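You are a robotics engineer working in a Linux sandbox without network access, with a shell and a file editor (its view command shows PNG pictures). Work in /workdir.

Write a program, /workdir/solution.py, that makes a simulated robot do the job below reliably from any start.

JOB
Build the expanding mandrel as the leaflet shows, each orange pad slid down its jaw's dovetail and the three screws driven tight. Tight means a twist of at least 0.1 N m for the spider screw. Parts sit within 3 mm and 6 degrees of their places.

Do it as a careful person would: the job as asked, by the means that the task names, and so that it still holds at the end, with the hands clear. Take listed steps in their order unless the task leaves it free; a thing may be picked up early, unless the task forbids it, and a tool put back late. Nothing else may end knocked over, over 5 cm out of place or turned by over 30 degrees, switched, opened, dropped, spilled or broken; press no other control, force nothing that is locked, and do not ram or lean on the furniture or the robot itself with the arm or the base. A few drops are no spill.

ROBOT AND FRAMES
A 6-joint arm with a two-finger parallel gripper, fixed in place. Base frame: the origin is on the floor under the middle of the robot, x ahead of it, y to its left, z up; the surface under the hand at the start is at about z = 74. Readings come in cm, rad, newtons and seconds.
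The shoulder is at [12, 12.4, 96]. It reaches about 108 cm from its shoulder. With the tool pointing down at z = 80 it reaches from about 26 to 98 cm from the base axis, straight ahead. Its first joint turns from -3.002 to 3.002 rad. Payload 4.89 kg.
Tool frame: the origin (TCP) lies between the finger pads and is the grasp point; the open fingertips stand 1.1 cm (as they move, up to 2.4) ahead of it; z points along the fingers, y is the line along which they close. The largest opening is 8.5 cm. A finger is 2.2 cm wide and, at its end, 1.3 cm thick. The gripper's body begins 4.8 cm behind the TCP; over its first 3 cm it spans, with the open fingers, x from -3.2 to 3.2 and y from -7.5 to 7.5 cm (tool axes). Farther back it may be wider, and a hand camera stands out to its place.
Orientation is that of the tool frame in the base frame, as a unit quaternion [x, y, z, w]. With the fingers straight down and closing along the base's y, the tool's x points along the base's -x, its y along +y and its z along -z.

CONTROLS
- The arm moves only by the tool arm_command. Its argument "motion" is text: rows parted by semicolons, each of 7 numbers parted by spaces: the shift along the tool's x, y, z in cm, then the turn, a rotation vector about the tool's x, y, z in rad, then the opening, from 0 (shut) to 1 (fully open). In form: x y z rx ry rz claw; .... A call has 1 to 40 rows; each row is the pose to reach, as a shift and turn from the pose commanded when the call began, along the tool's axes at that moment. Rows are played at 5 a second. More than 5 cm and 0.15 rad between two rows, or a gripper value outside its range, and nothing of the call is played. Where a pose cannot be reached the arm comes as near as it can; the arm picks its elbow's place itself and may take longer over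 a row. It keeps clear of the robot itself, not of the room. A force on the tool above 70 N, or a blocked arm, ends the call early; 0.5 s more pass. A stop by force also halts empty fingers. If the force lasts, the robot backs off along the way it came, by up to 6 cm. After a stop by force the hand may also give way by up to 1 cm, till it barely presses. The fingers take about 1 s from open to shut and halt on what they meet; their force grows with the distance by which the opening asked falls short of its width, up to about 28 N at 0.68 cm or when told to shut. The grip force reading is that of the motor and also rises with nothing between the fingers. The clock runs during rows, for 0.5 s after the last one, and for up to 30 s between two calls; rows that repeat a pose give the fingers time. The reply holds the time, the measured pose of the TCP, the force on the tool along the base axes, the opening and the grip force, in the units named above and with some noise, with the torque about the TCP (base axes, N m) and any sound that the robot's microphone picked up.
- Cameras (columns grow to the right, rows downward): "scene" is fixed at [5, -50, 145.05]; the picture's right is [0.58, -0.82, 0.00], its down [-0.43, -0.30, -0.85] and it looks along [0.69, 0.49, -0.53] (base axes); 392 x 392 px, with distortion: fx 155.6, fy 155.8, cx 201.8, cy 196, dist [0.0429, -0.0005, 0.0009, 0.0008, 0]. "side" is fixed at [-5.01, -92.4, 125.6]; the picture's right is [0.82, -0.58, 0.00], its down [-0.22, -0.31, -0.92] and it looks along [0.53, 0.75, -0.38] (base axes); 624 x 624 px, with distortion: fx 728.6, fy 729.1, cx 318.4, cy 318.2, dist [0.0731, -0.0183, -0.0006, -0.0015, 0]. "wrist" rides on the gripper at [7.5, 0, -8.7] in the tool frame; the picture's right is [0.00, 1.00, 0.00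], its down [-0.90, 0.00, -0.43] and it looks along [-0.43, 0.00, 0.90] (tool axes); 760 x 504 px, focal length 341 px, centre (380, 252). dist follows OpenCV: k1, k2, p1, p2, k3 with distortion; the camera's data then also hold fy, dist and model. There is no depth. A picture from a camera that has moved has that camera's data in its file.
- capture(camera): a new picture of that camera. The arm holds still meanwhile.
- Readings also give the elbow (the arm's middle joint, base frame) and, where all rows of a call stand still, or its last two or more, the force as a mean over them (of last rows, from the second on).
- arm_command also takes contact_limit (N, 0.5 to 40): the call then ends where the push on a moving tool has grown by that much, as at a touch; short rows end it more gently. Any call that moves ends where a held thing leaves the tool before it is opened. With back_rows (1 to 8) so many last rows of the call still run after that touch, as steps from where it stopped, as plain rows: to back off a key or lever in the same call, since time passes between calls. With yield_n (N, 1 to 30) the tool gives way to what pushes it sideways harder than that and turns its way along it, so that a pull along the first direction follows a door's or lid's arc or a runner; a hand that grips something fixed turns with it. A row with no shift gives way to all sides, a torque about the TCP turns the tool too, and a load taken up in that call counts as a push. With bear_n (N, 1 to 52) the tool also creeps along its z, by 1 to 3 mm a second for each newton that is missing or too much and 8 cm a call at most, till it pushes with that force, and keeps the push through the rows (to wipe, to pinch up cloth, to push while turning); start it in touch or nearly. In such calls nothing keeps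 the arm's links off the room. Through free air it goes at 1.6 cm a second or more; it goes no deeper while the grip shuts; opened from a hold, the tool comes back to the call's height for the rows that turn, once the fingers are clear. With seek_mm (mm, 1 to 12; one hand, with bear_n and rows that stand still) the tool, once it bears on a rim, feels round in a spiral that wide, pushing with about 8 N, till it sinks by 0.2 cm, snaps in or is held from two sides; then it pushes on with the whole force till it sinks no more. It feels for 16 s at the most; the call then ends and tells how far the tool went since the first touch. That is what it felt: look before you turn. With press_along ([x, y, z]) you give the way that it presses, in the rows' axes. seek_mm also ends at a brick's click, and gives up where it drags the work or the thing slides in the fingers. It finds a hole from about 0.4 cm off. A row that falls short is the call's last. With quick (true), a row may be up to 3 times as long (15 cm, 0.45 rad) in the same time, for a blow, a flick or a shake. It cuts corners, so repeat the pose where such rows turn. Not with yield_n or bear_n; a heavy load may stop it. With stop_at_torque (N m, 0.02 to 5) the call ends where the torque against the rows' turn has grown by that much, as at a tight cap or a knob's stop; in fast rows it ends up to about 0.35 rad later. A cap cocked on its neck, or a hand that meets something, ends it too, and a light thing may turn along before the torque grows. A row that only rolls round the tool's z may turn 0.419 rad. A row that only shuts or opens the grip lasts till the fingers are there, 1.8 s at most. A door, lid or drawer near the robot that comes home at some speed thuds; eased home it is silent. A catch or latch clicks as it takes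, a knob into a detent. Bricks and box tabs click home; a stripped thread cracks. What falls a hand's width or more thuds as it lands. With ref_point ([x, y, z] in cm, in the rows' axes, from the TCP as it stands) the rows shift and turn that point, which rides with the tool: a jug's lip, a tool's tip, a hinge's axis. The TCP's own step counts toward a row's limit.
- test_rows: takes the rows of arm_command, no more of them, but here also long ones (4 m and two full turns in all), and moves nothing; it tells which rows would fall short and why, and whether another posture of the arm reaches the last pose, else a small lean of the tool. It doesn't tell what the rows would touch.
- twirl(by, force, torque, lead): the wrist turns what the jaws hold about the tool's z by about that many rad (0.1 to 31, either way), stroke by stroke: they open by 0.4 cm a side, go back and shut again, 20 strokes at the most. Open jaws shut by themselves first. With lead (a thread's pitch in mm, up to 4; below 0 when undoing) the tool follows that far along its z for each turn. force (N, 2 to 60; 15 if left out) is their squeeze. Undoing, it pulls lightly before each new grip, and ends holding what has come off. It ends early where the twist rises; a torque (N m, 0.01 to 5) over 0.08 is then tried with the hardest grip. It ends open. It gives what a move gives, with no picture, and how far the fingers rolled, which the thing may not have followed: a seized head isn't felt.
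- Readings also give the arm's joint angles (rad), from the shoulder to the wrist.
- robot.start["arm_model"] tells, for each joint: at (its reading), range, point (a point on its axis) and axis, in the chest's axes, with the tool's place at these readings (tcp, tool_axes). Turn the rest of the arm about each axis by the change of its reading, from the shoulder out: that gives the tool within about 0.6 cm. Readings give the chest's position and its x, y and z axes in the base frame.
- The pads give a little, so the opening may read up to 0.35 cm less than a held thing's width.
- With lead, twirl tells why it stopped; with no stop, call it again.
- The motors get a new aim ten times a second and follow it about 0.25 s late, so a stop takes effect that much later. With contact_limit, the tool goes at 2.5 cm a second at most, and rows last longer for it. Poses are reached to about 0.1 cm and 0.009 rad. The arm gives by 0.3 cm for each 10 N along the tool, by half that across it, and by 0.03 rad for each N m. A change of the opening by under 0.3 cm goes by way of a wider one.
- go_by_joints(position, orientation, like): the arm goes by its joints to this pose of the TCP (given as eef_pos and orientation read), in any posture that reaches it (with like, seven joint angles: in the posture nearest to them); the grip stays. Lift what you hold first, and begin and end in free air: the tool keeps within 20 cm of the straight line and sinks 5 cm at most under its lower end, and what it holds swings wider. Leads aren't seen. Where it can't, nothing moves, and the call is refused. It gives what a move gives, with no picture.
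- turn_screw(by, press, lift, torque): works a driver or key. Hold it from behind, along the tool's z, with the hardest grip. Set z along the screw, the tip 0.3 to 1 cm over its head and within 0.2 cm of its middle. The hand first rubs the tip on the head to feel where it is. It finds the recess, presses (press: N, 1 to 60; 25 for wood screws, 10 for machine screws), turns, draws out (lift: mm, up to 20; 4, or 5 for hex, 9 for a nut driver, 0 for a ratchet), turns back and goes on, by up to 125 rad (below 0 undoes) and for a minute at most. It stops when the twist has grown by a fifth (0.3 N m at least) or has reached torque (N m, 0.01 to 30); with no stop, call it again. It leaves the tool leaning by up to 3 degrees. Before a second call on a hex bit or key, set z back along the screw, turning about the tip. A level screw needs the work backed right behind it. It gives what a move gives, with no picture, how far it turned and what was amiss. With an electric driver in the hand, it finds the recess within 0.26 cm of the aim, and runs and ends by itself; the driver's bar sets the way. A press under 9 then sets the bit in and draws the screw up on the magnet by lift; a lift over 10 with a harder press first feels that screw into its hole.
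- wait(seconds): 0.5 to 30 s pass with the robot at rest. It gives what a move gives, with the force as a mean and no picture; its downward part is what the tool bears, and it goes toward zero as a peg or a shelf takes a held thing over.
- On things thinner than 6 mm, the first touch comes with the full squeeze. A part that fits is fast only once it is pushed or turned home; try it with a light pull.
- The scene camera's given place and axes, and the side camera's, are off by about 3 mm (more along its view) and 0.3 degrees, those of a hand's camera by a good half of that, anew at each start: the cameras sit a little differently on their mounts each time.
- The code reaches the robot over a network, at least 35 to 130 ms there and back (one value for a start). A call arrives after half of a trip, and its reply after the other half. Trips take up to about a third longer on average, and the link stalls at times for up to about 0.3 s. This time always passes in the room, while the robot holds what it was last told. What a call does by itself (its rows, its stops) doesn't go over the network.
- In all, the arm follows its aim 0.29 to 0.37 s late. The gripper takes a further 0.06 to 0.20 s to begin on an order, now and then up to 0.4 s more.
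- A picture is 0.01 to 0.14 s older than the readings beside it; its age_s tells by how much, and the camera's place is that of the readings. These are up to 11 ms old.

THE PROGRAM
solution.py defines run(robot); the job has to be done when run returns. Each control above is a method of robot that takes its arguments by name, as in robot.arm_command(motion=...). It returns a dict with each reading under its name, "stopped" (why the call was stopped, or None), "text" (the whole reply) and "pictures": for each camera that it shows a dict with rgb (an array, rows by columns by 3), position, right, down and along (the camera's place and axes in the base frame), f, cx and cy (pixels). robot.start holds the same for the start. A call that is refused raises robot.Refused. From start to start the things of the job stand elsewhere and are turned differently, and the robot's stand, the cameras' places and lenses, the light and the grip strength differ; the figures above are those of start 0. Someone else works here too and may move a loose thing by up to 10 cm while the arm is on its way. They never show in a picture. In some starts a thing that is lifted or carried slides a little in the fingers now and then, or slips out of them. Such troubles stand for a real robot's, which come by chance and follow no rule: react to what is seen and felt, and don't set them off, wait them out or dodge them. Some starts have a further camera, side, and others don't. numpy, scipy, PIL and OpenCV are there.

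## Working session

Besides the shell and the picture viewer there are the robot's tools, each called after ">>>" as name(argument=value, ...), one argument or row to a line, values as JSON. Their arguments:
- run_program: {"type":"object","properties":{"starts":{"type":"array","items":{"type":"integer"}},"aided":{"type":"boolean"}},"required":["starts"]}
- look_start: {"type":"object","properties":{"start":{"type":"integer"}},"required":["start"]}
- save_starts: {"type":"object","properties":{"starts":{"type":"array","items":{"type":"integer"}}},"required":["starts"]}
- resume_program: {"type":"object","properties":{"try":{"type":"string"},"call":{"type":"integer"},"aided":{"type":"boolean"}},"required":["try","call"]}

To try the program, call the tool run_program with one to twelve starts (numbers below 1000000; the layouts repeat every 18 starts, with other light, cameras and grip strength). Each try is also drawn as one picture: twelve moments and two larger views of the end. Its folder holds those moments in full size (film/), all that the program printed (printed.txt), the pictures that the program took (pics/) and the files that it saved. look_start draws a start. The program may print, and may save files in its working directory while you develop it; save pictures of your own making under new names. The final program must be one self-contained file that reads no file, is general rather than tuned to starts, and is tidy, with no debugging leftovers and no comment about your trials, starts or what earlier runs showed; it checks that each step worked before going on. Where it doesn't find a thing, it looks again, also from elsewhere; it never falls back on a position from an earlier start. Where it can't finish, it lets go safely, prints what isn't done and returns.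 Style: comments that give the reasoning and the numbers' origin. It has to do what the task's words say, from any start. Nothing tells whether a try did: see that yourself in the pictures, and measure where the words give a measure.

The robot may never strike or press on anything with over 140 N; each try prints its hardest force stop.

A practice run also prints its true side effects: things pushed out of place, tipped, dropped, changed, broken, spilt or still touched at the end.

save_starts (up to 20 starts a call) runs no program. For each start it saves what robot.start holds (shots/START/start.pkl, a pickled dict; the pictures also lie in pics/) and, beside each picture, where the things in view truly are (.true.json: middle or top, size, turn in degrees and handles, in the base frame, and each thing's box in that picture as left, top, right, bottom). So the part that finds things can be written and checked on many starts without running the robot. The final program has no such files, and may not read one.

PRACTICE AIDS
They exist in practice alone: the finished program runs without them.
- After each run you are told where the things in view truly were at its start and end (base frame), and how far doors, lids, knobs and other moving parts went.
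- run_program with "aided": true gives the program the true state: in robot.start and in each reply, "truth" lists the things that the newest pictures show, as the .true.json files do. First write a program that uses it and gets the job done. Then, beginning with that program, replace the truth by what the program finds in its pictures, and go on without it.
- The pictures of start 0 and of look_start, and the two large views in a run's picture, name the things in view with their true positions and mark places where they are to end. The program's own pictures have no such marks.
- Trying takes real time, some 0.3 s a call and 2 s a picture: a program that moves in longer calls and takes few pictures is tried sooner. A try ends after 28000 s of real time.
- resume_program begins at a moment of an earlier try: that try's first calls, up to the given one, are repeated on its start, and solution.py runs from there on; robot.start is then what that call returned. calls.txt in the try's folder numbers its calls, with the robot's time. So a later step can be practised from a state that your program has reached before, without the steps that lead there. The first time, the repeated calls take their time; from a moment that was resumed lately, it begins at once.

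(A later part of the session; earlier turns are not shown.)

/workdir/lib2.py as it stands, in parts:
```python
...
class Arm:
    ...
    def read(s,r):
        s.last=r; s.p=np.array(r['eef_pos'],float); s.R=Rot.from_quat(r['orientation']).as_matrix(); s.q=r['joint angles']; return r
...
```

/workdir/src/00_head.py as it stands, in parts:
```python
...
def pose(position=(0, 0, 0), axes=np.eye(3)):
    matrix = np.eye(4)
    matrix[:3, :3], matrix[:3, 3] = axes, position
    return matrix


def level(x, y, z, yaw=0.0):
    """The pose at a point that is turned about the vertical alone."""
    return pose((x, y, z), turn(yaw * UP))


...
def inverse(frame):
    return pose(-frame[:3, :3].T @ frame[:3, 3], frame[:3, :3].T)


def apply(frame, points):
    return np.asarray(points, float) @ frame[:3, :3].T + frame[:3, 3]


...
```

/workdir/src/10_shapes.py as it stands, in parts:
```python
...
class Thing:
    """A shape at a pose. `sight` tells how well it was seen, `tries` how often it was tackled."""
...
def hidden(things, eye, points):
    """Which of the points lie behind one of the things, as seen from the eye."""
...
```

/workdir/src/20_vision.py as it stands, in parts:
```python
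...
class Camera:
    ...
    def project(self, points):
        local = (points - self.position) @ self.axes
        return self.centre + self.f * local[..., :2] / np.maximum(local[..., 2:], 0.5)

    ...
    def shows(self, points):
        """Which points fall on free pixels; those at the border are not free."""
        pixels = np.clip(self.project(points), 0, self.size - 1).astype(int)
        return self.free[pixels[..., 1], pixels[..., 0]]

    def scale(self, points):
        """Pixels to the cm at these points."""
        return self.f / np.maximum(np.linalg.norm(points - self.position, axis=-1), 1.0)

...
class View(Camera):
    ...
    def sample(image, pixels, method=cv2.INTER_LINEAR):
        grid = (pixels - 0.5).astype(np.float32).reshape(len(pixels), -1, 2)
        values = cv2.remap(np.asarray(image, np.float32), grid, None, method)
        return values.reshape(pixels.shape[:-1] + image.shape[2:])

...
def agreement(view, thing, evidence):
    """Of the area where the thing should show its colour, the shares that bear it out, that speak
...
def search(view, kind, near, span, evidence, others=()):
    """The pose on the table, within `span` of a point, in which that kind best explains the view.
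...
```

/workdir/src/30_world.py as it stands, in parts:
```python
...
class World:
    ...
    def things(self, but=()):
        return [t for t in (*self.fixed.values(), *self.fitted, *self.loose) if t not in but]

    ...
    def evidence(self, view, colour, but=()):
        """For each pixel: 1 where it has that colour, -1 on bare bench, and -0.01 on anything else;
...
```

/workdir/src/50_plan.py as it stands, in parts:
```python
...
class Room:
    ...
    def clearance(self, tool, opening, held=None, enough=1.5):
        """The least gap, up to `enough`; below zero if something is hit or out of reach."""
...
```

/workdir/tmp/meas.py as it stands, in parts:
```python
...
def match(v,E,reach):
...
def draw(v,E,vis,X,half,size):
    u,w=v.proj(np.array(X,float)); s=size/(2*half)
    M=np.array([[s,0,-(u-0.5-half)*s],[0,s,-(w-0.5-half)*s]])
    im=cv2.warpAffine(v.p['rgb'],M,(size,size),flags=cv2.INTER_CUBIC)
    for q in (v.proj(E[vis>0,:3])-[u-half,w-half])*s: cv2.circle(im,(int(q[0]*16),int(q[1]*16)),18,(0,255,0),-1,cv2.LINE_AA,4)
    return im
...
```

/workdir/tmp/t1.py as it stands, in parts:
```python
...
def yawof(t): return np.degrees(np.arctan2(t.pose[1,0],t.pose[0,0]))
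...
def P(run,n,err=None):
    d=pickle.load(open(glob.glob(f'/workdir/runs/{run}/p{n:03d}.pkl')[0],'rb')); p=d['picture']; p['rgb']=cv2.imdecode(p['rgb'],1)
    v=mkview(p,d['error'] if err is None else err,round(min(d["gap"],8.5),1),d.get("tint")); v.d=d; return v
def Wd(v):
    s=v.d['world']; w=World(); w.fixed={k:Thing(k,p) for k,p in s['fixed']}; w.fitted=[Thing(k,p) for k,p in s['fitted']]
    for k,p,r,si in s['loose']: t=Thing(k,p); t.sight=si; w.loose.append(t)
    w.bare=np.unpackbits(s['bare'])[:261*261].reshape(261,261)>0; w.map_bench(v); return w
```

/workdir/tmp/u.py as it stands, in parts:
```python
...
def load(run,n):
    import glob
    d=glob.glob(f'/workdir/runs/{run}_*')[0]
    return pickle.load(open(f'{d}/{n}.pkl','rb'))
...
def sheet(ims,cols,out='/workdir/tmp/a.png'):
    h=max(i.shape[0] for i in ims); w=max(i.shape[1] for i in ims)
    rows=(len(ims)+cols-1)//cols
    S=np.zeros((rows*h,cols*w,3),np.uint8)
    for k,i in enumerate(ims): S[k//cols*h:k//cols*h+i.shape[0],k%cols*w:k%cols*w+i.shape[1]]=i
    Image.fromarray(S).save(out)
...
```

```bash
cd /workdir; sed -n 331,600p src/60_job.py; cat tmp/t12.py; cat tmp/t1.py; cat tmp/ed.py; cat tmp/sm.sh
```

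```text
        """Put what is held on the bench, at the given place or a free one."""
        arm, held = self.arm, self.held.held
        for _ in range(3):
            for rest in self.ways_to_lie(held.at(self.held.tool @ held.pose)):
                if place is None:
                    place = best_place(Room(arm, self.world.things()), self.held._replace(tool=arm.aim),
                                       self.spots(held.kind, rest, arm.aim[:3, 3]), AMPLE)
            if place is None:
                break
            goal = self.carry(place)
            if goal is not None and arm.slide(shifted(goal, 1.4 * UP), 0.35, TOUCH):
                arm.slide(shifted(goal, -0.6 * UP), 0.12, TOUCH)
                self.check_grip()
                return self.release(place)
            # An early touch: something stands there unseen.
            self.world.bare[np.linalg.norm(CELLS - place[:3, 3], axis=2) < 7] = False
            place = None
        raise Failure(f'there is nowhere to put the {held.kind} down')

    # ---- The leaflet's steps ----------------------------------------------------------------

    def places(self, kind):
        """The poses that are still open to a part of this kind."""
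        base = self.world.fixed['base'].pose
        places = {
            'spring': spins(base @ level(0, 0, PLATE + SPRING_DROP), 12),
            'jaw': [frame @ level(JAW_RADIUS, 0, PLATE) for frame in spins(base @ level(0, 0, 0, np.pi / 6), 6)],
            'pad': [jaw.pose @ level(PAD_OFFSET, 0, LEDGE) for jaw in self.world.fitted if jaw.kind == 'jaw'],
            'cone': spins(base @ level(0, 0, SPINDLE - SEATING['cone'][0]), 12),
            'spider': spins(base @ level(0, 0, POST), 3),
            'screw': [place for frame in spins(base, 3)
                      for place in spins(frame @ level(POST_RADIUS, 0, SCREW_SET), 24)],
        }[kind]
        return [place for place in places if not any(
            thing.kind == kind and distance(thing.pose, place) < 2 for thing in self.world.fitted)]

    def plan_aside(self, thing, but=()):
        """A plan to put a thing on a free spot, as if the things in `but` were not there."""
        is_driver, things = thing.kind == 'driver', self.world.things(but)
        drawn = [[self.drawn_driver()]] * is_driver
        plans = (plan_move(self.arm, things, thing, [self.spots(thing.kind, rest, thing.middle)] + drawn,
                           is_driver, AMPLE) for rest in self.ways_to_lie(thing))
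        return next(filter(None, plans), None)

    def plan_detour(self, thing):
        """For a part that can't go straight to its place: put it, or what is in its way, aside."""
        world, plan = self.world, self.plan_aside(thing)
        parts = [other for other in world.loose if other.kind in PARTS and other is not thing]
        for movable in (parts, parts + [t for t in world.fixed.values() if t.kind == 'driver']):
            wish = None if plan else self.plan_aside(thing, movable)
            for other in movable if wish else ():
                room = Room(self.arm, [other], 0).way_down(wish.grasp.tool, wish.grasp.opening, AMPLE)
                if room < AMPLE and not plan and (other not in parts or self.examine(other)):
                    plan = self.plan_aside(other)
        return plan

    def confirm(self, thing):
        """Check in a picture that a part sits within the task's 3 mm and 6 degrees of its place."""
        shun, others = [], self.world.things([thing])
        for _ in range(3):
            view, seen = self.look_at(thing, shun), thing.at(thing.pose)
            if view is not None and fit([view], seen, 0.5, others) > 0.45:
                sits = distance(seen.pose, thing.pose) < 0.3 and (
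                    not thing.shape.spin or angle_between(seen.pose, thing.pose) < np.radians(6))
                if sits:
                    thing.pose = seen.pose
                    return True
        return False

    def try_part(self, kind):
        """One try at fitting a part of this kind. True if one more is then in its place."""
        world, thing = self.world, self.choose(kind)
        thing.tries += 1
        if not self.examine(thing):
            return False
        # A screw can be righted on its way; any other part is first stood up and measured again.
        plan = None if thing.rest and kind != 'screw' else plan_move(
            self.arm, world.things(), thing, [self.places(kind)], True)
        if plan is None:
            if thing.tries > 1:  # the others have had their turn, and may have left more room
                plan = self.plan_detour(thing)
                if plan is not None and self.take(plan):
                    self.set_down(plan.places[0])
            return False
        if not self.take(plan):
            return False
        height = self.insert(plan.places[0])
        if height is None:
            self.set_down()  # it may have slid in the fingers; a new grip puts that right
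            return False
        thing = self.release(shifted(plan.places[0], -SPRING_DROP * (kind == 'spring') * UP))
        world.loose.remove(thing)
        world.fitted.append(thing)
        if (kind != 'pad' or height < 0.2 or self.press_home(thing)) and self.confirm(thing):
            return True
        world.fitted.remove(thing)
        world.doubt(thing.middle, 25)
        return False

    def recover(self):
        """After a move has ended early: note what is lost, get clear, and put down what is held."""
        lost = self.held and self.arm.grip(0) < self.held.width - 0.4 and self.held.held.kind
        if lost:
            self.held = None
            self.world.doubt(self.arm.tool[:3, 3], 30)
        if lost == 'driver':
            self.find_driver()
        self.withdraw()
        if self.held and self.held.held.kind == 'driver':
            self.return_driver()
        elif self.held:
            self.set_down()

    def persist(self, step, is_done, tries, trouble):
        """Repeat a step, with a recovery from each mishap, till its aim is reached."""
        mishap = False
        for _ in range(tries):
            try:
                if mishap:
                    self.recover()
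                    mishap = False
                if is_done():
                    return
                step()
            except Stopped:
                mishap = True
        if mishap or not is_done():
            raise Failure(trouble)

    def fit_parts(self):
        for kind, count in PARTS.items():
            self.persist(lambda: self.try_part(kind),
                         lambda: [thing.kind for thing in self.world.fitted].count(kind) == count,
                         10 + 4 * count, f'a {kind} would not go into its place')

    # ---- The driver -------------------------------------------------------------------------

    def drawn_driver(self):
        """A place that, with the 6 cm of any way down, has the bit clear of the block."""
        return shifted(self.driver_home, 3 * UP)

    def find_driver(self):
        """A driver that slips out early drops back into its block; if not, it counts as missing."""
        world, driver = self.world, Thing('driver', self.driver_home)
        world.add(driver)
        self.arm.grip(FULLY_OPEN)
        view = self.look_at(driver, [])
        if view is None or agreement(view, driver, world.evidence(view, 'yellow', [driver]))[0] < 0.3:
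            world.remove(driver)

    def return_driver(self):
        if self.insert(self.driver_home) is None:
            self.set_down()
        else:
            self.release(self.driver_home)

    def stand_driver(self):
        """Bring a driver that lies on the bench back into its block."""
        driver = self.choose('driver')
        if self.examine(driver):
            choices = [[self.driver_home], [self.drawn_driver()]]
            plan = plan_move(self.arm, self.world.things(), driver, choices, True)
            if plan is not None and self.take(plan):
                self.return_driver()

    def find_recess(self, goal):
        """Touch a screw's head, too lightly to start the driver, till the bit is in the recess.

        The recess is 0.15 to 0.3 cm deep. If the first touch isn't at the height that is due,
        the highest one stands for the head's top: the driver may have slid in the grip.
        """
        arm, tip, heights = self.arm, self.held.held.pose[:3, 3], []
        for probe in (*PROBES, *PROBES):
            aim = shifted(goal, probe)
            arm.come_down(shifted(aim, 1.8 * UP), point=tip)
            arm.slide(shifted(aim, -0.2 * UP), 0.08, 2.0)
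            self.check_grip()
            height = (apply(arm.tool, tip) - apply(goal, tip))[2]
            if 0.11 < max(heights, default=HEAD_TOP) - height < 0.36:
                return True
            heights.append(height)
            arm.rise(goal[2, 3] + 2.4 - arm.aim[2, 3])
        return False

    def drive(self, place):
        """Run one screw home. The driver starts when it is pushed on with more than 6 N."""
        arm, goal = self.arm, self.carry(place)
        for _ in range(3):
            if goal is None or not self.find_recess(goal):
                break
            # A screw runs 0.6 cm to its seat; a twist that comes sooner would be a jam.
            home = max(goal[2, 3] + 0.3, arm.tool[2, 3] - 0.45)
            for _ in range(2):
                # The stop is set at twice the 0.1 N m that the task asks for.
                twisted = arm.drive(apply(arm.tool @ self.held.held.pose, np.zeros(3)), 14, 0.2)
                if twisted and arm.tool[2, 3] < home:
                    return True
            arm.rise(goal[2, 3] + 3 - arm.aim[2, 3])
        return False

    def use_driver(self):
        """One try at driving the slack screws, from the block and back: it centres the bit."""
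        world, posts = self.world, list(self.slack)
        if 'driver' not in world.fixed:
            return self.stand_driver()
        frames = spins(world.fixed['base'].pose, 3)
        choices = [spins(frames[k] @ level(POST_RADIUS, 0, BIT_HOME), 12) for k in posts]
        plan = plan_move(self.arm, world.things(), world.fixed['driver'],
                         choices + [[self.drawn_driver()]], True)
        if plan is None or not self.take(plan):
            self.measure_holder()
            return
        for post, place in zip(posts, plan.places):
            if self.drive(place):
                self.slack.remove(post)
        self.return_driver()

    def build(self):
        self.find_fixtures()
        self.search_bench(PARTS, self.world.fixed['base'].middle)
        self.fit_parts()
        self.persist(self.use_driver, lambda: not self.slack and 'driver' in self.world.fixed,
                     10, 'the screws would not all be driven, and the driver put back')

    def finish(self):
        """Put down what is still held, and leave the hand open high over the work."""
        self.recover()
        bearing, radius, _, yaw, _ = self.arm.stance(self.arm.aim)
        if self.go(self.arm.tool_at(bearing, min(radius, 55), TABLE + 34, yaw, 0)):
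            self.arm.grip(FULLY_OPEN)


def run(robot):
    job = Job(robot)
    for step in (job.build, job.finish):
        try:
            step()
        except (Failure, Stopped, robot.Refused) as trouble:
            print('Stopped:', trouble)
    fitted = [thing.kind for thing in job.world.fitted]
    left = [f'{count - fitted.count(kind)} {kind}(s) not fitted' for kind, count in PARTS.items()
            if fitted.count(kind) < count]
    if job.slack:
        left.append(f'{len(job.slack)} screw(s) not tight')
    if job.driver_home is not None and 'driver' not in job.world.fixed:
        left.append('the driver is not in its block')
    print('Not done: ' + ', '.join(left) if left else 'The mandrel is built and its screws are tight.')
exec(open('t1.py').read())
import re
def pics(run,t0,t1): return [int(l.split()[2]) for l in open(glob.glob(f'/workdir/runs/{run}/log.txt')[0]) if ' pic ' in l and t0<=float(l.split()[0])<=t1]
class FakeRobot:
    start=pickle.load(open('/workdir/shots/0/start.pkl','rb'))
def J(v):
    j=Job(FakeRobot); j.world=Wd(v); j.arm.aim=j.arm.tool=v.d['tool']; j.arm.gap=j.arm.opening=v.d['gap']; return j
import sys,time,glob; sys.path.insert(0,'/workdir/tmp')
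from u import L,sheet,pic
import pickle
src=''.join(open(f).read() for f in sorted(glob.glob('/workdir/src/[0-8]*.py'))); t0=time.time(); exec(compile(src,'sol','exec'))
np.set_printoptions(suppress=True,precision=3,linewidth=200)
H0=np.array([-.048,.157,.33,.0035,-.001,.0015])
MOUNT=pose((7.5,0,-8.75),np.column_stack([(0,1,0),(-.9028,0,-.4301),(-.4301,0,.9028)]))
_F={}
def mkview(p,err=np.zeros(6),gap=8.5,tint=None):
    if gap not in _F: _F[gap]=Camera(p,MOUNT).unhidden(Thing('hand',pose(),shape=hand_shape(gap)))
    return View(p,find_bench(p)[0] if tint is None else tint,_F[gap],err)
def draw(v,things,X=None,half=None,size=400,others=(),mask=False):
    rgb=v.rgb.copy()
    if mask: rgb[~v.free]=rgb[~v.free]*.7+(0,0,70)
    if X is None: s=1; o=np.zeros(2); im=np.ascontiguousarray(rgb.clip(0,255).astype('u1'))
    else:
        u=v.project(np.array(X,float)); half*=v.scale(np.array(X,float)); s=size/(2*half); o=u-half
        im=cv2.warpAffine(rgb,np.array([[s,0,(.5-o[0])*s-.5],[0,s,(.5-o[1])*s-.5]]),(size,size),flags=cv2.INTER_CUBIC).clip(0,255).astype('u1')
    for t in things:
        P,n,sure=seen_edges(v,t,others)
        for q,k in zip((v.project(P)-o)*s-.5,sure): cv2.circle(im,(int(q[0]*16),int(q[1]*16)),18 if s>1 else 9,(0,255,0) if k else (255,0,255),-1,cv2.LINE_AA,4)
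        if X is None and len(P) and t.kind in ('screw','strip','cone'): cv2.putText(im,t.kind+str(t.rest),tuple(int(a) for a in v.project(t.middle)+8),0,.4,(255,255,0))
    return im
def yawof(t): return np.degrees(np.arctan2(t.pose[1,0],t.pose[0,0]))
def kindof(n): return [k for k in ('screw','jaw','pad','spider','cone','spring') if k in n][0]
def compare(w,T):
    out=[]; used=[]; E=[]
    for t in T:
        k=kindof(t['name']); c=np.array(t['centre'][:2]); C=[x for x in w.loose if x.kind==k]
        m=min(C,key=lambda x:np.linalg.norm(x.pose[:2,3]-c),default=None); d=np.linalg.norm(m.pose[:2,3]-c) if m else 99
        if d>2.5: out.append(f'MISS {k} {c}'); continue
        used.append(m)
        dy=abs(np.degrees(wrap(np.radians(yawof(m)-t['yaw'])))) if k in('jaw','pad') else 0
        if k!='spider': E.append((d,dy))
        if k!='spider' and (d>.35 or dy>5) or (m.rest>0)!=(t['tilt']>20): out.append(f'BAD {k} {c} d{d:.2f} y{dy:.0f} rest{m.rest} tilt{t["tilt"]}')
    out+=[f'extra {x.kind} {x.pose[:2,3].round(1)} r{x.rest} s{x.sight:.0f}' for x in w.loose if x not in used and x.kind!='strip']
    return np.median(E,0).round(2),out
def P(run,n,err=None):
    d=pickle.load(open(glob.glob(f'/workdir/runs/{run}/p{n:03d}.pkl')[0],'rb')); p=d['picture']; p['rgb']=cv2.imdecode(p['rgb'],1)
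    v=mkview(p,d['error'] if err is None else err,round(min(d["gap"],8.5),1),d.get("tint")); v.d=d; return v
def Wd(v):
    s=v.d['world']; w=World(); w.fixed={k:Thing(k,p) for k,p in s['fixed']}; w.fitted=[Thing(k,p) for k,p in s['fitted']]
    for k,p,r,si in s['loose']: t=Thing(k,p); t.sight=si; w.loose.append(t)
    w.bare=np.unpackbits(s['bare'])[:261*261].reshape(261,261)>0; w.map_bench(v); return w
def sub(f,a,b,n=1):
    f='/workdir/src/'+f; s=open(f).read(); assert s.count(a)>=1,(f,a); open(f,'w').write(s.replace(a,b) if n==0 else s.replace(a,b,n))
def between(f,a,b,new):
    f='/workdir/src/'+f; s=open(f).read(); i=s.index(a); j=s.index(b,i) if b else len(s); open(f,'w').write(s[:i]+new+s[j:])
#!/bin/sh
# usage: sm.sh 022_start4 -> troubles in the log
grep -E 'left the tool|(examine|take|confirm|press_home|drive|is_in_place).*= False|insert.*= None|has_slid = True|Trace|Error|heard|set_down =|route.*None|plan <.* None|blocked|reach' /workdir/runs/$1/log.txt | sed -E 's/ +/ /g; s/stopped in row [0-9]+: //; s/; the commanded pose is now the measured one//' | cut -c1-${2:-110}
```

```bash
cd /workdir; ls runs | tail -15; sh tmp/sm.sh 031_start74; grep -n -E 'jaw' runs/031_start74/log.txt | cut -c1-220 | head -60
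```

```text
030_start40
030_start41
030_start43
030_start44
031_start37
031_start38
031_start39
031_start51
031_start55
031_start56
031_start57
031_start60
031_start67
031_start73
031_start74
 1032 Traceback (most recent call last):
19:   49  see 7.0s +<cone [60.8  47.47 74.  ] y-0.8 r0 s8> +<strip [78.9  42.93 74.  ] y135.2 r0 s7> +<jaw [80.01 21.29 74.  ] y153.1 r0 s7> +<jaw [80.59 28.   74.  ] y37.3 r0 s7> +<jaw [88.94 20.45 74.  ] y166.1 r0 s4> 
20:   49  see 4.3s +<jaw [82.14 14.11 74.  ] y-75.4 r0 s8> +<screw [74.63 15.71 74.  ] y8.0 r0 s7> +<screw [70.08 67.58 74.  ] y-5.8 r0 s5> +<pad [46.41 55.57 74.  ] y170.3 r0 s8> +<pad [56.23 62.92 74.  ] y-97.6 r0 s7> 
23:   49  see 1.9s +<jaw [103.18  14.87  74.  ] y-143.5 r0 s10> -<screw [70.08 67.58 74.  ] y-5.8 r0 s5>
124:  363  > try_part jaw
127:  366   < examine <jaw [80.6  28.01 74.  ] y36.9 r0 s15> = True
128:  366   plan <jaw [80.6  28.01 74.  ] y36.9 r0 s15> Plan(jaw cost0.1 open3.7 pitch0.0) 0.1s
130:  381     fit is_in_place <jaw [80.54 27.99 74.  ] y36.7 r0 s0> moved [-0.06 -0.02  0.  ] 0.2deg sup 0.92
131:  381    < is_in_place <jaw [80.6  28.01 74.  ] y36.9 r0 s15> = True
132:  393   < take Plan(jaw cost0.1 open3.7 pitch0.0) = True
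142:  437    fit confirm <jaw [66.91 39.9  76.6 ] y75.1 r0 s0> moved [-0.05 -0.06  0.  ] 0.1deg sup 0.98
143:  437   < confirm <jaw [66.91 39.9  76.6 ] y75.1 r0 s0> = True
145:  437  > try_part jaw
150:  450   < examine <jaw [79.99 21.31 74.  ] y154.2 r0 s13> = True
151:  450   plan <jaw [79.99 21.31 74.  ] y154.2 r0 s13> Plan(jaw cost0.0 open3.7 pitch0.0) 0.0s
153:  455     fit is_in_place <jaw [80.03 21.34 74.  ] y152.5 r0 s0> moved [0.04 0.03 0.  ] 1.7deg sup 0.76
154:  455    < is_in_place <jaw [79.99 21.31 74.  ] y154.2 r0 s13> = True
155:  463   < take Plan(jaw cost0.0 open3.7 pitch0.0) = True
159:  492    fit confirm <jaw [60.88 38.27 76.6 ] y134.9 r0 s0> moved [ 0.13 -0.02  0.  ] 0.1deg sup 0.86
160:  492   < confirm <jaw [60.88 38.27 76.6 ] y134.9 r0 s0> = True
162:  492  > try_part jaw
165:  495   < examine <jaw [82.14 14.2  74.  ] y-75.0 r0 s15> = True
166:  495   plan <jaw [82.14 14.2  74.  ] y-75.0 r0 s15> Plan(jaw cost0.0 open3.7 pitch0.0) 0.0s
168:  498     fit is_in_place <jaw [82.18 14.18 74.  ] y-74.8 r0 s0> moved [ 0.04 -0.02  0.  ] 0.1deg sup 0.66
169:  498    < is_in_place <jaw [82.14 14.2  74.  ] y-75.0 r0 s15> = True
170:  506   < take Plan(jaw cost0.0 open3.7 pitch0.0) = True
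174:  528    fit confirm <jaw [69.88 29.19 76.6 ] y-45.3 r0 s0> moved [ 0.03 -0.01  0.  ] 0.3deg sup 0.89
175:  528   < confirm <jaw [69.88 29.19 76.6 ] y-45.3 r0 s0> = True
177:  528  > try_part jaw
180:  540   < examine <jaw [88.95 20.5  74.  ] y166.8 r0 s15> = True
181:  540   plan <jaw [88.95 20.5  74.  ] y166.8 r0 s15> Plan(jaw cost2.5 open3.0 pitch-0.6) 0.5s
183:  556     fit is_in_place <jaw [88.92 20.49 74.  ] y166.7 r0 s0> moved [-0.03 -0.01  0.  ] 0.1deg sup 0.99
184:  556    < is_in_place <jaw [88.95 20.5  74.  ] y166.8 r0 s15> = True
185:  574   < take Plan(jaw cost2.5 open3.0 pitch-0.6) = True
189:  606    fit confirm <jaw [63.63 27.58 76.6 ] y-104.2 r0 s0> moved [-0.02  0.04  0.  ] 0.8deg sup 0.97
190:  606   < confirm <jaw [63.63 27.58 76.6 ] y-104.2 r0 s0> = True
192:  606  > try_part jaw
195:  612   < examine <jaw [103.12  14.89  74.  ] y-143.8 r0 s15> = True
196:  612   plan <jaw [103.12  14.89  74.  ] y-143.8 r0 s15> Plan(jaw cost0.8 open3.7 pitch0.4) 0.1s
198:  615     fit is_in_place <jaw [103.21  14.89  74.  ] y-144.0 r0 s0> moved [0.09 0.   0.  ] 0.2deg sup 0.61
199:  615    < is_in_place <jaw [103.12  14.89  74.  ] y-143.8 r0 s15> = True
200:  622   < take Plan(jaw cost0.8 open3.7 pitch0.4) = True
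204:  648    fit confirm <jaw [59.16 31.99 76.6 ] y-165.2 r0 s0> moved [ 0.07 -0.09  0.  ] 0.2deg sup 0.97
205:  648   < confirm <jaw [59.16 31.99 76.6 ] y-165.2 r0 s0> = True
207:  648  > try_part jaw
366:<run_path>.Failure: a jaw is not to be found
```

```bash
cd /workdir; cat tmp/x31.py; nproc; free -g
```

```text
_REC = []
_pic0 = Job.picture
def _pic(self):
    v = _pic0(self); v.aim = self.arm.aim; v.opening = self.arm.opening
    import sys
    f = sys._getframe(1); names = []
    while f: names.append(f.f_code.co_name); f = f.f_back
    if 'confirm' in names or ('look_at' in names and 'find_fixtures' in names and 'measure_holder' not in names): _REC.append(v)
    return v
Job.picture = _pic
def _truth(kind): return [(t['name'][-12:], np.round(t['centre'], 1).tolist(), t.get('tilt')) for t in _S['truth'] or [] if kind in t['name']]
def _grab(j, kind, thing=None):
    for _ in range(3):
        t = thing or j.choose(kind); t.tries += 1
        if thing or j.examine(t):
            p = plan_move(j.arm, j.world.things(), t, [j.places(kind)], True)
            if p and j.take(p): return p
def test_a(j):
    rng = np.random.default_rng(1)
    for n in range(9):
        try:
            lying = [t for t in j.world.loose if t.kind == 'screw' and t.rest]
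            if not lying:
                fitted = [t for t in j.world.fitted if t.kind == 'screw']
                if fitted: t = fitted[0]; j.world.fitted.remove(t); j.world.loose.append(t); j.is_in_place = lambda t: True; p = _grab(j, 'screw', t); del j.is_in_place
                else: p = _grab(j, 'screw')
                if not p: _log('NOGRAB'); j.world.loose = [x for x in j.world.loose if x.middle[2] < 80]; continue
                place = best_place(Room(j.arm, j.world.things()), j.held, j.spots('screw', 0, j.arm.aim[:3, 3]), AMPLE)
                g = j.carry(place); j.arm.slide(shifted(g, 1.0 * UP) @ pose(axes=turn(0.12 * EY)), 0.8); j.arm.slide(shifted(g, 1.0 * UP) @ pose(axes=turn(0.24 * EY)), 0.8); j.arm.slide(shifted(g, 1.0 * UP) @ pose(axes=turn(0.36 * EY)), 0.8)
                j.arm.grip(4); j.held = None; j.withdraw(); j.arm.opening = 8.5
                j.world.see(j.look(place[None, :3, 3], 24, []))
                lying = [t for t in j.world.loose if t.kind == 'screw' and t.rest]
                if not lying: _log('NOT LYING'); continue
            t = lying[0]
            if not j.examine(t): continue
            p = plan_move(j.arm, j.world.things(), t, [j.places('screw')], True)
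            if not p: _log('NOPLAN'); j.world.loose.remove(t); continue
            if not j.take(p): continue
            j.carry(p.places[0]); a = j.picture().n
            h = j.insert(p.places[0])
            if h is None: j.set_down(); continue
            b = j.picture().n; j.arm.rise(0.05); j.arm.grip(release_gap(j.held)); c = j.picture().n
            th = j.release(p.places[0]); j.world.loose.remove(th); j.world.fitted.append(th); ok = j.confirm(th)
            _log('SCREW', a, b, c, _S['n'], 'h %.2f' % h, ok, p.places[0][:3, 3], _truth('screw'))
        except Stopped: j.recover()
def test_b(j, stage):
    rng = np.random.default_rng(stage); order = [k for k, n in PARTS.items() for _ in range(n)]; base = j.world.fixed['base']
    for k, kind in enumerate(order):
        if k < stage:
            j.persist(lambda: j.try_part(kind), lambda: len(j.world.fitted) > k, 8, 'x'); continue
        if k > stage + 4: break
        if not j.places(kind): break
        try:
            p = _grab(j, kind)
            if not p: continue
            j.withdraw(); a = j.arm; goal = j.hover(p.places[0] @ inverse(j.held.held.pose)); cs = j.airspace().route(a.aim, goal, *j.hand())
            poses = [f for s, c in zip([a.aim] + cs, cs) for f in a.sweep(s, c, 4.3) + [c] * 2]
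            near = [i for i, f in enumerate(poses) if distance(f, base.pose) < 11]; i = max(0, rng.choice(near[:-2] or near) - 2)
            while i > 30: a.play(poses[:20]); poses = poses[20:]; i -= 20
            poses = (poses + poses[-1:] * 6)[:i + 6]; rows = a._rows(poses).split('; '); w = min(1, (j.held.width + 1.2) / FULLY_OPEN)
            a._read(j.robot.arm_command(motion='; '.join(r if m < i else r.rsplit(' ', 1)[0] + ' %.3f' % w for m, r in enumerate(rows)))); a.aim = a.tool; a.opening = w * 8.5
        except Stopped: pass
        j.held = None; j.arm.rise(3); pairs = []
        for old in _REC[-6:]:
            j.arm.opening = old.opening
            if j.go(old.aim): v = j.picture(); pairs.append((old.n, v.n)); _REC[_REC.index(old)] = v
        _log('PAIRS', kind, pairs, _truth(kind))
def run(robot):
    global PARTS
    j = Job(robot); full = dict(PARTS); key = tuple(np.round(robot.start['eef_pos'][:2]).astype(int))
    mode = {(49, -24): 'a', (34, 31): 'a', (37, 40): 'a', (52, 27): 'a', (61, 10): 0, (63, 11): 2, (48, -9): 4, (64, 6): 7, (55, 31): 9, (55, -1): 12, (49, -13): 15}.get(key, 1)
    try:
        j.find_fixtures(); j.search_bench(PARTS, j.world.fixed['base'].middle); _log('MODE', mode)
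        if mode == 'a':
            PARTS = {'spider': 1}; j.fit_parts(); PARTS = full; test_a(j)
        else: test_b(j, mode)
    except Exception: _log(_tb.format_exc()); print(_tb.format_exc()[-300:])
    _log('end'); _LOG.close()
2
               total        used        free      shared  buff/cache   available
Mem:               3           0           3           0           0           3
Swap:              0           0           0
```

```bash
cd /workdir; sed -n 1,30p runs/031_start74/log.txt | cut -c1-420; grep -n -E 'MODE' runs/031_start74/log.txt; sed -n 207,366p runs/031_start74/log.txt | grep -v ' pic ' | grep -v 'see [0-9.]*s *$' | cut -c1-200 | head -40
```

```text
    8  tint 0.4682243
    8  pic 1 [ 53.93  45.27 117.73] [-0.94 -0.1 ]
   11  pic 2 [ 31.96  67.86 118.17] [-0.49 -0.1 ]
   17  pic 3 [ 32.24  69.2  117.96] [ 2.91 -0.1 ]
   20  pic 4 [ 59.69  50.78 118.21] [ 2.46 -0.1 ]
   23  pic 5 [ 75.05  21.64 117.9 ] [ 2.01 -0.1 ]
   23  fit add_leaflet <leaflet [90.84 55.18 74.  ] y46.4 r0 s0> moved [-0.04 -2.39  0.  ] 0.4deg sup 0.59
   23  fit add_leaflet <leaflet [90.84 55.18 74.  ] y46.5 r0 s0> moved [ 0. -0.  0.] 0.0deg sup 0.59
   23  fit add_leaflet <leaflet [91.64 54.49 74.  ] y46.2 r0 s0> moved [-2.49  0.06  0.  ] 0.1deg sup 0.56
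   23  fit add_leaflet <leaflet [91.48 54.57 74.  ] y46.4 r0 s0> moved [-0.15  0.08  0.  ] 0.2deg sup 0.50
   27  pic 6 [ 63.8   37.25 108.9 ] [ 2.01 -0.  ]
   30  pic 7 [64.12 32.74 99.86] [-2.71  0.  ]
   34  pic 8 [ 67.52  29.31 109.07] [-1.13 -0.  ]
   36  pic 9 [66.37 31.93 99.93] [-1.13 -0.  ]
   45  pic 10 [87.   22.83 96.81] [-2.18  0.35]
   49  pic 11 [80.42 36.62 93.27] [2.53 0.7 ]
   49  fit measure_holder <holder [90.81 29.51 74.  ] y45.1 r0 s2> moved [-0.03  0.09  0.  ] 0.8deg sup 0.82
   49  fit measure_holder <holder [90.81 29.51 74.  ] y45.1 r0 s2> moved [-0. -0.  0.] 0.0deg sup 0.81
   49  see 7.0s +<cone [60.8  47.47 74.  ] y-0.8 r0 s8> +<strip [78.9  42.93 74.  ] y135.2 r0 s7> +<jaw [80.01 21.29 74.  ] y153.1 r0 s7> +<jaw [80.59 28.   74.  ] y37.3 r0 s7> +<jaw [88.94 20.45 74.  ] y166.1 r0 s4> +<screw [51.13 46.49 74.  ] y3.5 r0 s7> +<pad [53.55 28.84 74.  ] y-88.2 r0 s7> +<spring [69.16 50.03 74.  ] y0.4 r0 s7>
   49  see 4.3s +<jaw [82.14 14.11 74.  ] y-75.4 r0 s8> +<screw [74.63 15.71 74.  ] y8.0 r0 s7> +<screw [70.08 67.58 74.  ] y-5.8 r0 s5> +<pad [46.41 55.57 74.  ] y170.3 r0 s8> +<pad [56.23 62.92 74.  ] y-97.6 r0 s7> +<pad [51.36 51.14 74.  ] y-18.0 r0 s8>
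   49  see 2.2s
   49  see 3.2s
   49  see 1.9s +<jaw [103.18  14.87  74.  ] y-143.5 r0 s10> -<screw [70.08 67.58 74.  ] y-5.8 r0 s5>
   49  see 0.1s
   49  fixtures [-0.01 -0.12 -0.47  1.07  1.65  0.8 ] <base [65.3  33.75 74.  ] y-135.0 r0 s0> <holder [90.81 29.51 74.  ] y45.1 r0 s2> <driver [90.81 29.51 74.5 ] y45.1 r0 s0> <leaflet [90.84 55.18 74.  ] y46.5 r0 s0> <wall [90.84 55.18 74.  ] y46.5 r0 s0>
   49  > search_bench . .
   72   pic 12 [66.82 63.98 97.01] [-2.18  0.  ]
   72   see 0.7s +<screw [70.22 67.59 74.  ] y7.7 r0 s8> +<spider [56.78 77.52 74.  ] y106.3 r0 s7>
   76   pic 13 [32.33 55.29 97.19] [-2.18  0.  ]
   76   see 1.1s +<pad [40.23 45.06 74.  ] y-141.6 r0 s10> +<pad [33.38 54.36 74.  ] y-151.6 r0 s10>
106:  290  MODE 15
  648  > try_part jaw
  648   > search_bench . .
  751    see 0.3s +<screw [51.7  46.24 74.  ] y8.1 r0 s5> -<screw [51.22 46.45 74.  ] y2.1 r0 s9>
  779    see 0.3s +<screw [51.32 46.39 74.  ] y-10.8 r0 s10> -<screw [51.7  46.24 74.  ] y8.1 r0 s5>
  779   < search_bench = None
  779   > search_bench . .
  865    see 1.0s +<screw [75.64 70.07 74.27] y110.7 r1 s10>
  900    see 0.1s -<screw [75.64 70.07 74.27] y110.7 r1 s10>
  969    route [89.92 40.77 98.99] [99.56 24.39 88.26] 4 2.7s
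 1032   < search_bench = None
 1032  Traceback (most recent call last):
  File "solution.py", line 2053, in run
    else: test_b(j, mode)
          ~~~~~~^^^^^^^^^
  File "solution.py", line 2027, in test_b
    j.persist(lambda: j.try_part(kind), lambda: len(j.world.fitted) > k, 8, 'x'); continue
    ~~~~~~~~~^^^^^^^^^^^^^^^^^^^^^^^^^^^^^^^^^^^^^^^^^^^^^^^^^^^^^^^^^^^^^^^^^^^
  File "solution.py", line 1772, in persist
    step()
    ~~~~^^
  File "solution.py", line 2027, in <lambda>
    j.persist(lambda: j.try_part(kind), lambda: len(j.world.fitted) > k, 8, 'x'); continue
                      ~~~~~~~~~~^^^^^^
  File "solution.py", line 1917, in g
    try: r = f(self, *a, **k)
             ~^^^^^^^^^^^^^^^
  File "solution.py", line 1720, in try_part
    world, thing = self.world, self.choose(kind)
                               ~~~~~~~~~~~^^^^^^
  File "solution.py", line 1534, in choose
    raise Failure(f'a {kind} is not to be found')
<run_path>.Failure: a jaw is not to be found
```

```bash
cd /workdir/tmp; cat > t40.py <<'E'
exec(open('t12.py').read())
X=np.array([62.5,21.8,76.])
ims=[]
for f in sorted(glob.glob('/workdir/runs/031_start74/p*.pkl')):
    n=int(f[-7:-4]); v=P('031_start74',n)
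    if v.shows(X[None])[0] and v.scale(X)>6:
        w=Wd(v)
        if 'base' not in w.fixed: continue
        ev=w.evidence(v,'grey')
        print(n,round(v.scale(X),1),v.position.round(1), 'hidden',hidden(w.things(),v.position,X[None]), 'ev',v.sample(ev,v.project(X[None])))
        if len(ims)<20: 
            im=draw(v,[],X,6,240); cv2.putText(im,str(n),(5,20),0,.6,(255,255,0)); ims.append(im)
print([t for t in v.d['truth'] if 'jaw' in t['name']][:7])
sheet(ims,5)
E
timeout 500 python3 -u t40.py
```

```text
6 7.2 [ 60.6  44.1 117.6] hidden [False] ev [1.]
7 10.0 [ 57.2  29.6 108.6] hidden [False] ev [1.]
8 8.0 [ 70.6  22.5 117.8] hidden [False] ev [1.]
9 10.1 [ 69.5  25.1 108.7] hidden [False] ev [1.]
22 15.3 [71.4 23.8 96.4] hidden [False] ev [0.]
23 12.5 [77.3 11.7 96.5] hidden [False] ev [-1.]
31 11.9 [80.9 28.9 96.6] hidden [False] ev [-1.]
33 14.9 [52.2 20.8 96.3] hidden [False] ev [1.]
41 7.7 [ 83.2  38.4 111.4] hidden [False] ev [-1.]
50 7.8 [ 86.6  14.9 111.5] hidden [False] ev [-1.]
54 10.5 [86.6 23.7 97.7] hidden [False] ev [1.]
57 11.7 [80.9 28.3 97.7] hidden [False] ev [-1.]
63 12.4 [ 75.   23.6 100.4] hidden [False] ev [-0.172]
66 12.3 [66.7 39.9 96.7] hidden [ True] ev [0.]
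69 12.2 [ 51.7  30.  100.4] hidden [False] ev [1.]
77 8.2 [34.7 44.4 96.7] hidden [False] ev [1.]
84 13.8 [48.6 21.6 96.4] hidden [False] ev [-1.]
85 12.7 [48.7 32.  96.6] hidden [False] ev [1.]
96 7.8 [ 39.2  42.1 106.5] hidden [False] ev [1.]
97 10.7 [ 69.4  15.7 106.5] hidden [False] ev [1.]
105 10.2 [ 49.7  20.8 106.8] hidden [False] ev [1.]
106 9.8 [41.1 40.1 96.7] hidden [False] ev [1.]
107 15.4 [67.4 15.7 96.6] hidden [False] ev [1.]
112 14.4 [51.3 22.3 96.8] hidden [False] ev [1.]
131 14.3 [51.  26.1 96.5] hidden [False] ev [1.]
135 8.3 [ 74.5  48.2 104.9] hidden [ True] ev [0.]
[{'name': 'mandrel jaw', 'centre': [62.5, 21.8, 76.1], 'size': [5.2, 2.4, 4.2], 'yaw': 105.0, 'tilt': 0, 'foot_top_z': [74.0, 78.2]}, {'name': 'mandrel jaw', 'centre': [63.7, 27.5, 78.7], 'size': [5.2, 2.4, 4.2], 'yaw': -105.0, 'tilt': 0, 'foot_top_z': [76.6, 80.8]}, {'name': 'mandrel jaw', 'centre': [60.9, 38.3, 78.7], 'size': [5.2, 2.4, 4.2], 'yaw': 135.0, 'tilt': 0, 'foot_top_z': [76.6, 80.8]}, {'name': 'mandrel jaw', 'centre': [67.0, 39.9, 78.7], 'size': [5.2, 2.4, 4.2], 'yaw': 75.0, 'tilt': 0, 'foot_top_z': [76.6, 80.8]}, {'name': 'mandrel jaw', 'centre': [70.0, 29.1, 78.7], 'size': [5.2, 2.4, 4.2], 'yaw': -45.0, 'tilt': 0, 'foot_top_z': [76.6, 80.8]}, {'name': 'mandrel jaw', 'centre': [59.2, 32.0, 78.7], 'size': [5.2, 2.4, 4.2], 'yaw': -165.0, 'tilt': 0, 'foot_top_z': [76.6, 80.8]}]
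```

View /workdir/tmp/a.png

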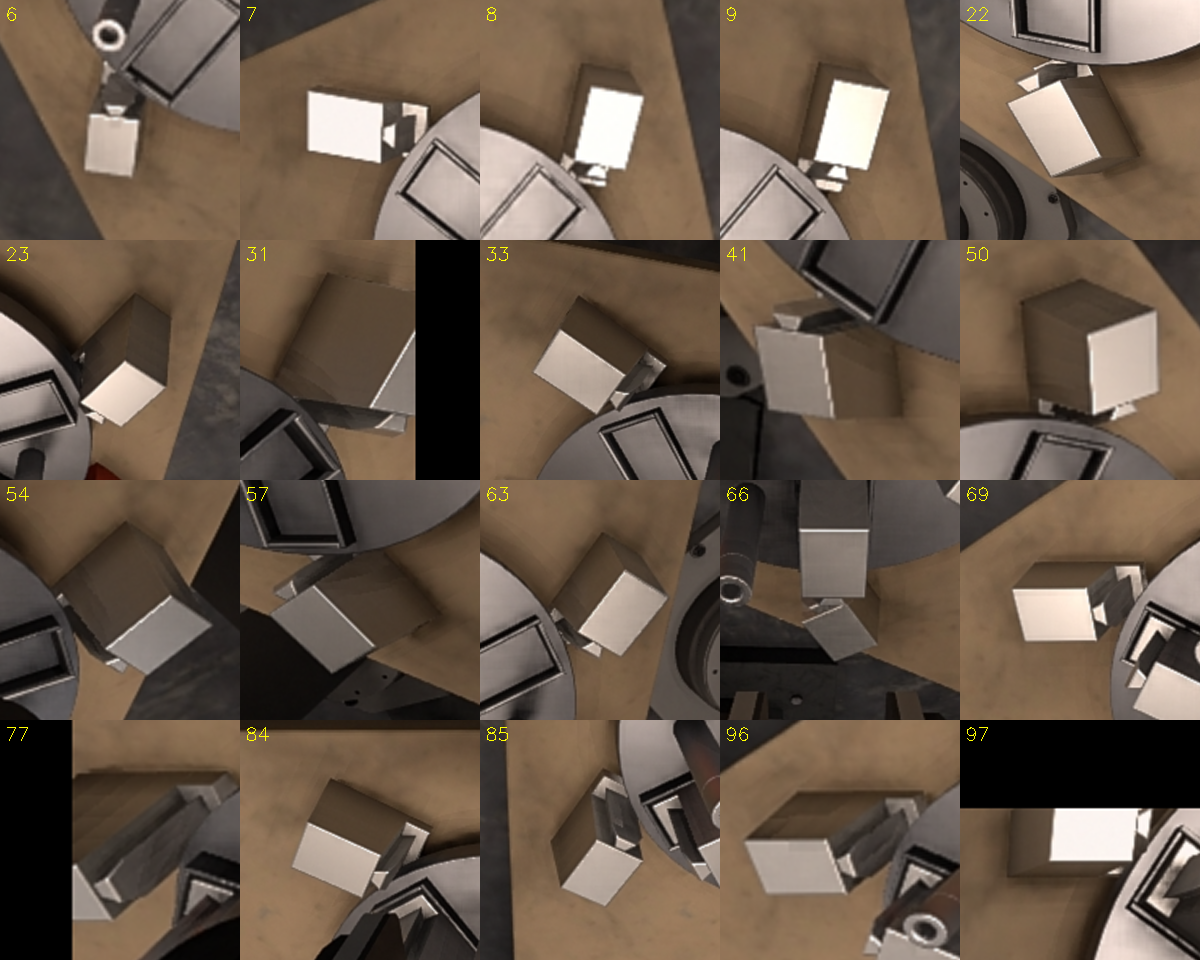

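```bash
cd /workdir/tmp; cat > t41.py <<'E'
exec(open('t12.py').read())
X=np.array([62.5,21.8,76.])
for n in (33,69,85,105,107,112,131):
    v=P('031_start74',n); w=Wd(v); ev=w.evidence(v,'grey')
    t,m=w.match(v,'jaw',X,2,ev)
    if t is None:
        t,s=search(v,'jaw',X,2,ev,w.things()); print(n,'rej',t and (t.pose[:3,3],yawof(t),t.rest,s,agreement(v,t,ev))); continue
    pts=apply(t.pose,t.shape.skeleton); b=w.fixed['base']
    print(n,t.pose[:3,3],yawof(t),t.rest,m,b.shape.clearance(apply(inverse(b.pose),pts)).min(), np.linalg.norm(pts[:,:2]-b.pose[:2,3],axis=1).min())
import json
for s in (2,38,56,74):
    f=glob.glob(f'/workdir/shots/{s}/**/*scene*.true.json',recursive=True)
    if f: 
        d=json.load(open(f[0])); d=d if isinstance(d,list) else d.get('things',d)
        print(s,[t['centre'][:2] for t in d if 'jaw' in t['name']])
E
timeout 500 python3 -u t41.py
```

```text
33 [62.473 21.773 74.   ] 105.52705355261574 0 1.62733671904042 -0.5108769173677654 9.464672797624177
69 [62.436 21.737 74.   ] 104.94316420778314 0 1.8342861007103584 -0.46974032163710966 9.50575097434237
85 [62.44  21.782 74.   ] 105.34011206440469 0 1.860431248608514 -0.5139256840669795 9.462816834584824
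105 [62.408 21.827 74.   ] 104.99119289289672 0 1.8101910383451105 -0.5519331057608454 9.425999612453488
107 rej (array([61.147, 24.683, 75.18 ]), np.float64(15.188471952387065), np.int64(2), np.float64(0.7184864031840076), [np.float64(0.2626865671641791), np.float64(0.0), np.float64(0.7373134328358208), np.float64(0.0)])
112 [62.475 21.779 74.   ] 105.57168484738635 0 1.7531893027576761 -0.517423788725683 9.458202434055961
131 [62.443 21.75  74.   ] 105.36989363994964 0 1.8225048777844663 -0.4825438303855236 9.493779897360005
2 [[62.5, 21.8], [89.0, 20.4], [80.1, 21.3], [80.7, 28.0], [82.3, 14.1], [103.2, 14.9]]
38 [[62.5, 21.8], [89.1, 20.4], [80.1, 21.2], [80.7, 27.9], [82.3, 14.1], [103.2, 14.9]]
56 [[62.5, 21.8], [89.1, 20.4], [80.1, 21.2], [80.7, 27.9], [82.3, 14.1], [103.2, 14.9]]
74 [[62.5, 21.8], [89.0, 20.4], [80.1, 21.3], [80.7, 28.0], [82.3, 14.1], [103.2, 14.9]]
```

```bash
cd /workdir; ls runs | grep -E 'start(2|20|38|56|74)$'; grep -n -A14 -E 'examine <jaw \[62' runs/022_start2/log.txt | cut -c1-220 | head -50; grep -n -A14 -E 'examine <jaw \[62' runs/031_start56/log.txt | cut -c1-220 | head -40; grep fixtures runs/031_start56/log.txt runs/031_start38/log.txt runs/022_start2/log.txt | cut -c1-200
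```

```text
005_start2
022_start2
023_start2
031_start38
031_start56
031_start74
214:  576   < examine <jaw [62.48 21.86 74.  ] y105.3 r0 s13> = True
215-  576   plan <jaw [62.48 21.86 74.  ] y105.3 r0 s13> Plan(jaw cost0.1 open3.7 pitch0.0) 0.1s
216-  582     pic 71 [62.57 21.68 82.3 ] [-1.3  0. ]
217-  582     fit is_in_place <jaw [62.39 21.89 74.  ] y105.2 r0 s0> moved [-0.09  0.03  0.  ] 0.2deg sup 0.70
218-  582    < is_in_place <jaw [62.48 21.86 74.  ] y105.3 r0 s13> = True
219-  592    pic 72 [62.54 21.68 79.38] [-1.3  0. ]
220-  592    inhand jaw vs guess [-0.16  0.    0.06] -1.1deg sup 0.61
221-  592   < take Plan(jaw cost0.1 open3.7 pitch0.0) = True
222-  600     pic 73 [71.34 35.38 86.38] [-2.87  0.  ]
223-  600     inhand jaw vs guess [ 0.34 -0.    0.21] 6.4deg sup 0.52
224-  600    < has_slid = True
225-  614    stop [71.22 35.28 82.54] goal [71.1  35.31 81.75] [0.4, -0.4, -1.6] gap 2.37 stopped in row 9: the  
226-  620    stop [71.33 35.29 82.19] goal [71.21 35.34 81.75] [1.3, -0.9, 0.3] gap 2.37 stopped in row 12: the 
227-  620   < insert [71.55 35.43 76.6 ] = 0.04
228-  626    pic 74 [69.33 34.75 90.73] [-2.88  0.35]
216:  620  < examine <jaw [62.32 21.79 74.  ] y105.9 r0 s14> = True
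217-  620  plan <jaw [62.32 21.79 74.  ] y105.9 r0 s14> Plan(jaw cost0.0 open3.7 pitch0.0) 0.0s
218-  624    pic 96 [62.75 21.72 81.99] [-1.3 -0. ]
219-  624    fit is_in_place <jaw [62.37 21.79 74.  ] y106.9 r0 s0> moved [ 0.05 -0.    0.  ] 1.0deg sup 0.68
220-  624   < is_in_place <jaw [62.32 21.79 74.  ] y105.9 r0 s14> = True
221-  633  < take Plan(jaw cost0.0 open3.7 pitch0.0) = True
222-  648  pic 97 [ 63.33  38.01 108.96] [ 1.99 -0.  ]
223-  652  pic 98 [ 63.73  33.07 100.03] [-2.73 -0.01]
224-  655  pic 99 [ 67.24  29.45 109.1 ] [-1.16  0.01]
225-  657  pic 100 [66.14 32.46 99.82] [-1.16  0.  ]
226-  660  pic 101 [65.72 34.39 89.1 ] [-2.36 -0.  ]
227-  662  pic 102 [68.93 34.86 90.67] [-2.88  0.35]
228-  662  PAIRS jaw [(87, 97), (88, 98), (89, 99), (90, 100), (91, 101), (92, 102)] [('mandrel jaw', [66.3, 27.0, 78.3], 85), ('mandrel jaw', [76.1, -163.5, 1.2], 90), ('mandrel jaw', [75.2, 15.5, 75.2], 90), ('mandrel 
229-  662  end
runs/031_start56/log.txt:   47  fixtures [-0.03  0.06 -0.08 -1.49  1.94  3.33] <base [65.43 33.74 74.  ] y-135.0 r0 s0> <holder [90.86 29.47 74.  ] y45.1 r0 s4> <driver [90.86 29.47 74.5 ] y45.1 r0 s0
runs/031_start38/log.txt:   50  fixtures [ 0.    0.01 -0.3   0.11 -1.59 -0.94] <base [65.32 33.81 74.  ] y-135.0 r0 s0> <holder [90.83 29.56 74.  ] y45.3 r0 s4> <driver [90.83 29.56 74.5 ] y45.3 r0 s0
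runs/022_start2/log.txt:   48  fit find_fixtures <leaflet [78.89 67.3  74.  ] y46.5 r0 s0> moved [-0.68 -1.6   0.  ] 11.6deg sup 0.49
runs/022_start2/log.txt:   48  fixtures [-0.17  0.13 -0.03 -2.21  1.21  0.02] <base [65.34 33.77 74.  ] y-135.0 r0 s0> <holder [90.82 29.53 74.  ] y45.1 r0 s5> <driver [90.82 29.53 74.5 ] y45.1 r0 s0>
```

```bash
cd /workdir/tmp; cat > t42.py <<'E'
exec(open('t12.py').read())
X=np.array([63.,24.,75.])
ims=[]
for n in (22,33,69,85,112,131):
    v=P('031_start74',n); w=Wd(v); t=Thing('jaw',level(62.45,21.77,74,np.radians(105.3)))
    v.rgb=255*(v.rgb/255)**.6
    ims.append(draw(v,[t,w.fixed['base']],X,3.5,400))
sheet(ims,3)
E
timeout 500 python3 -u t42.py
```

```text
(no output)
```

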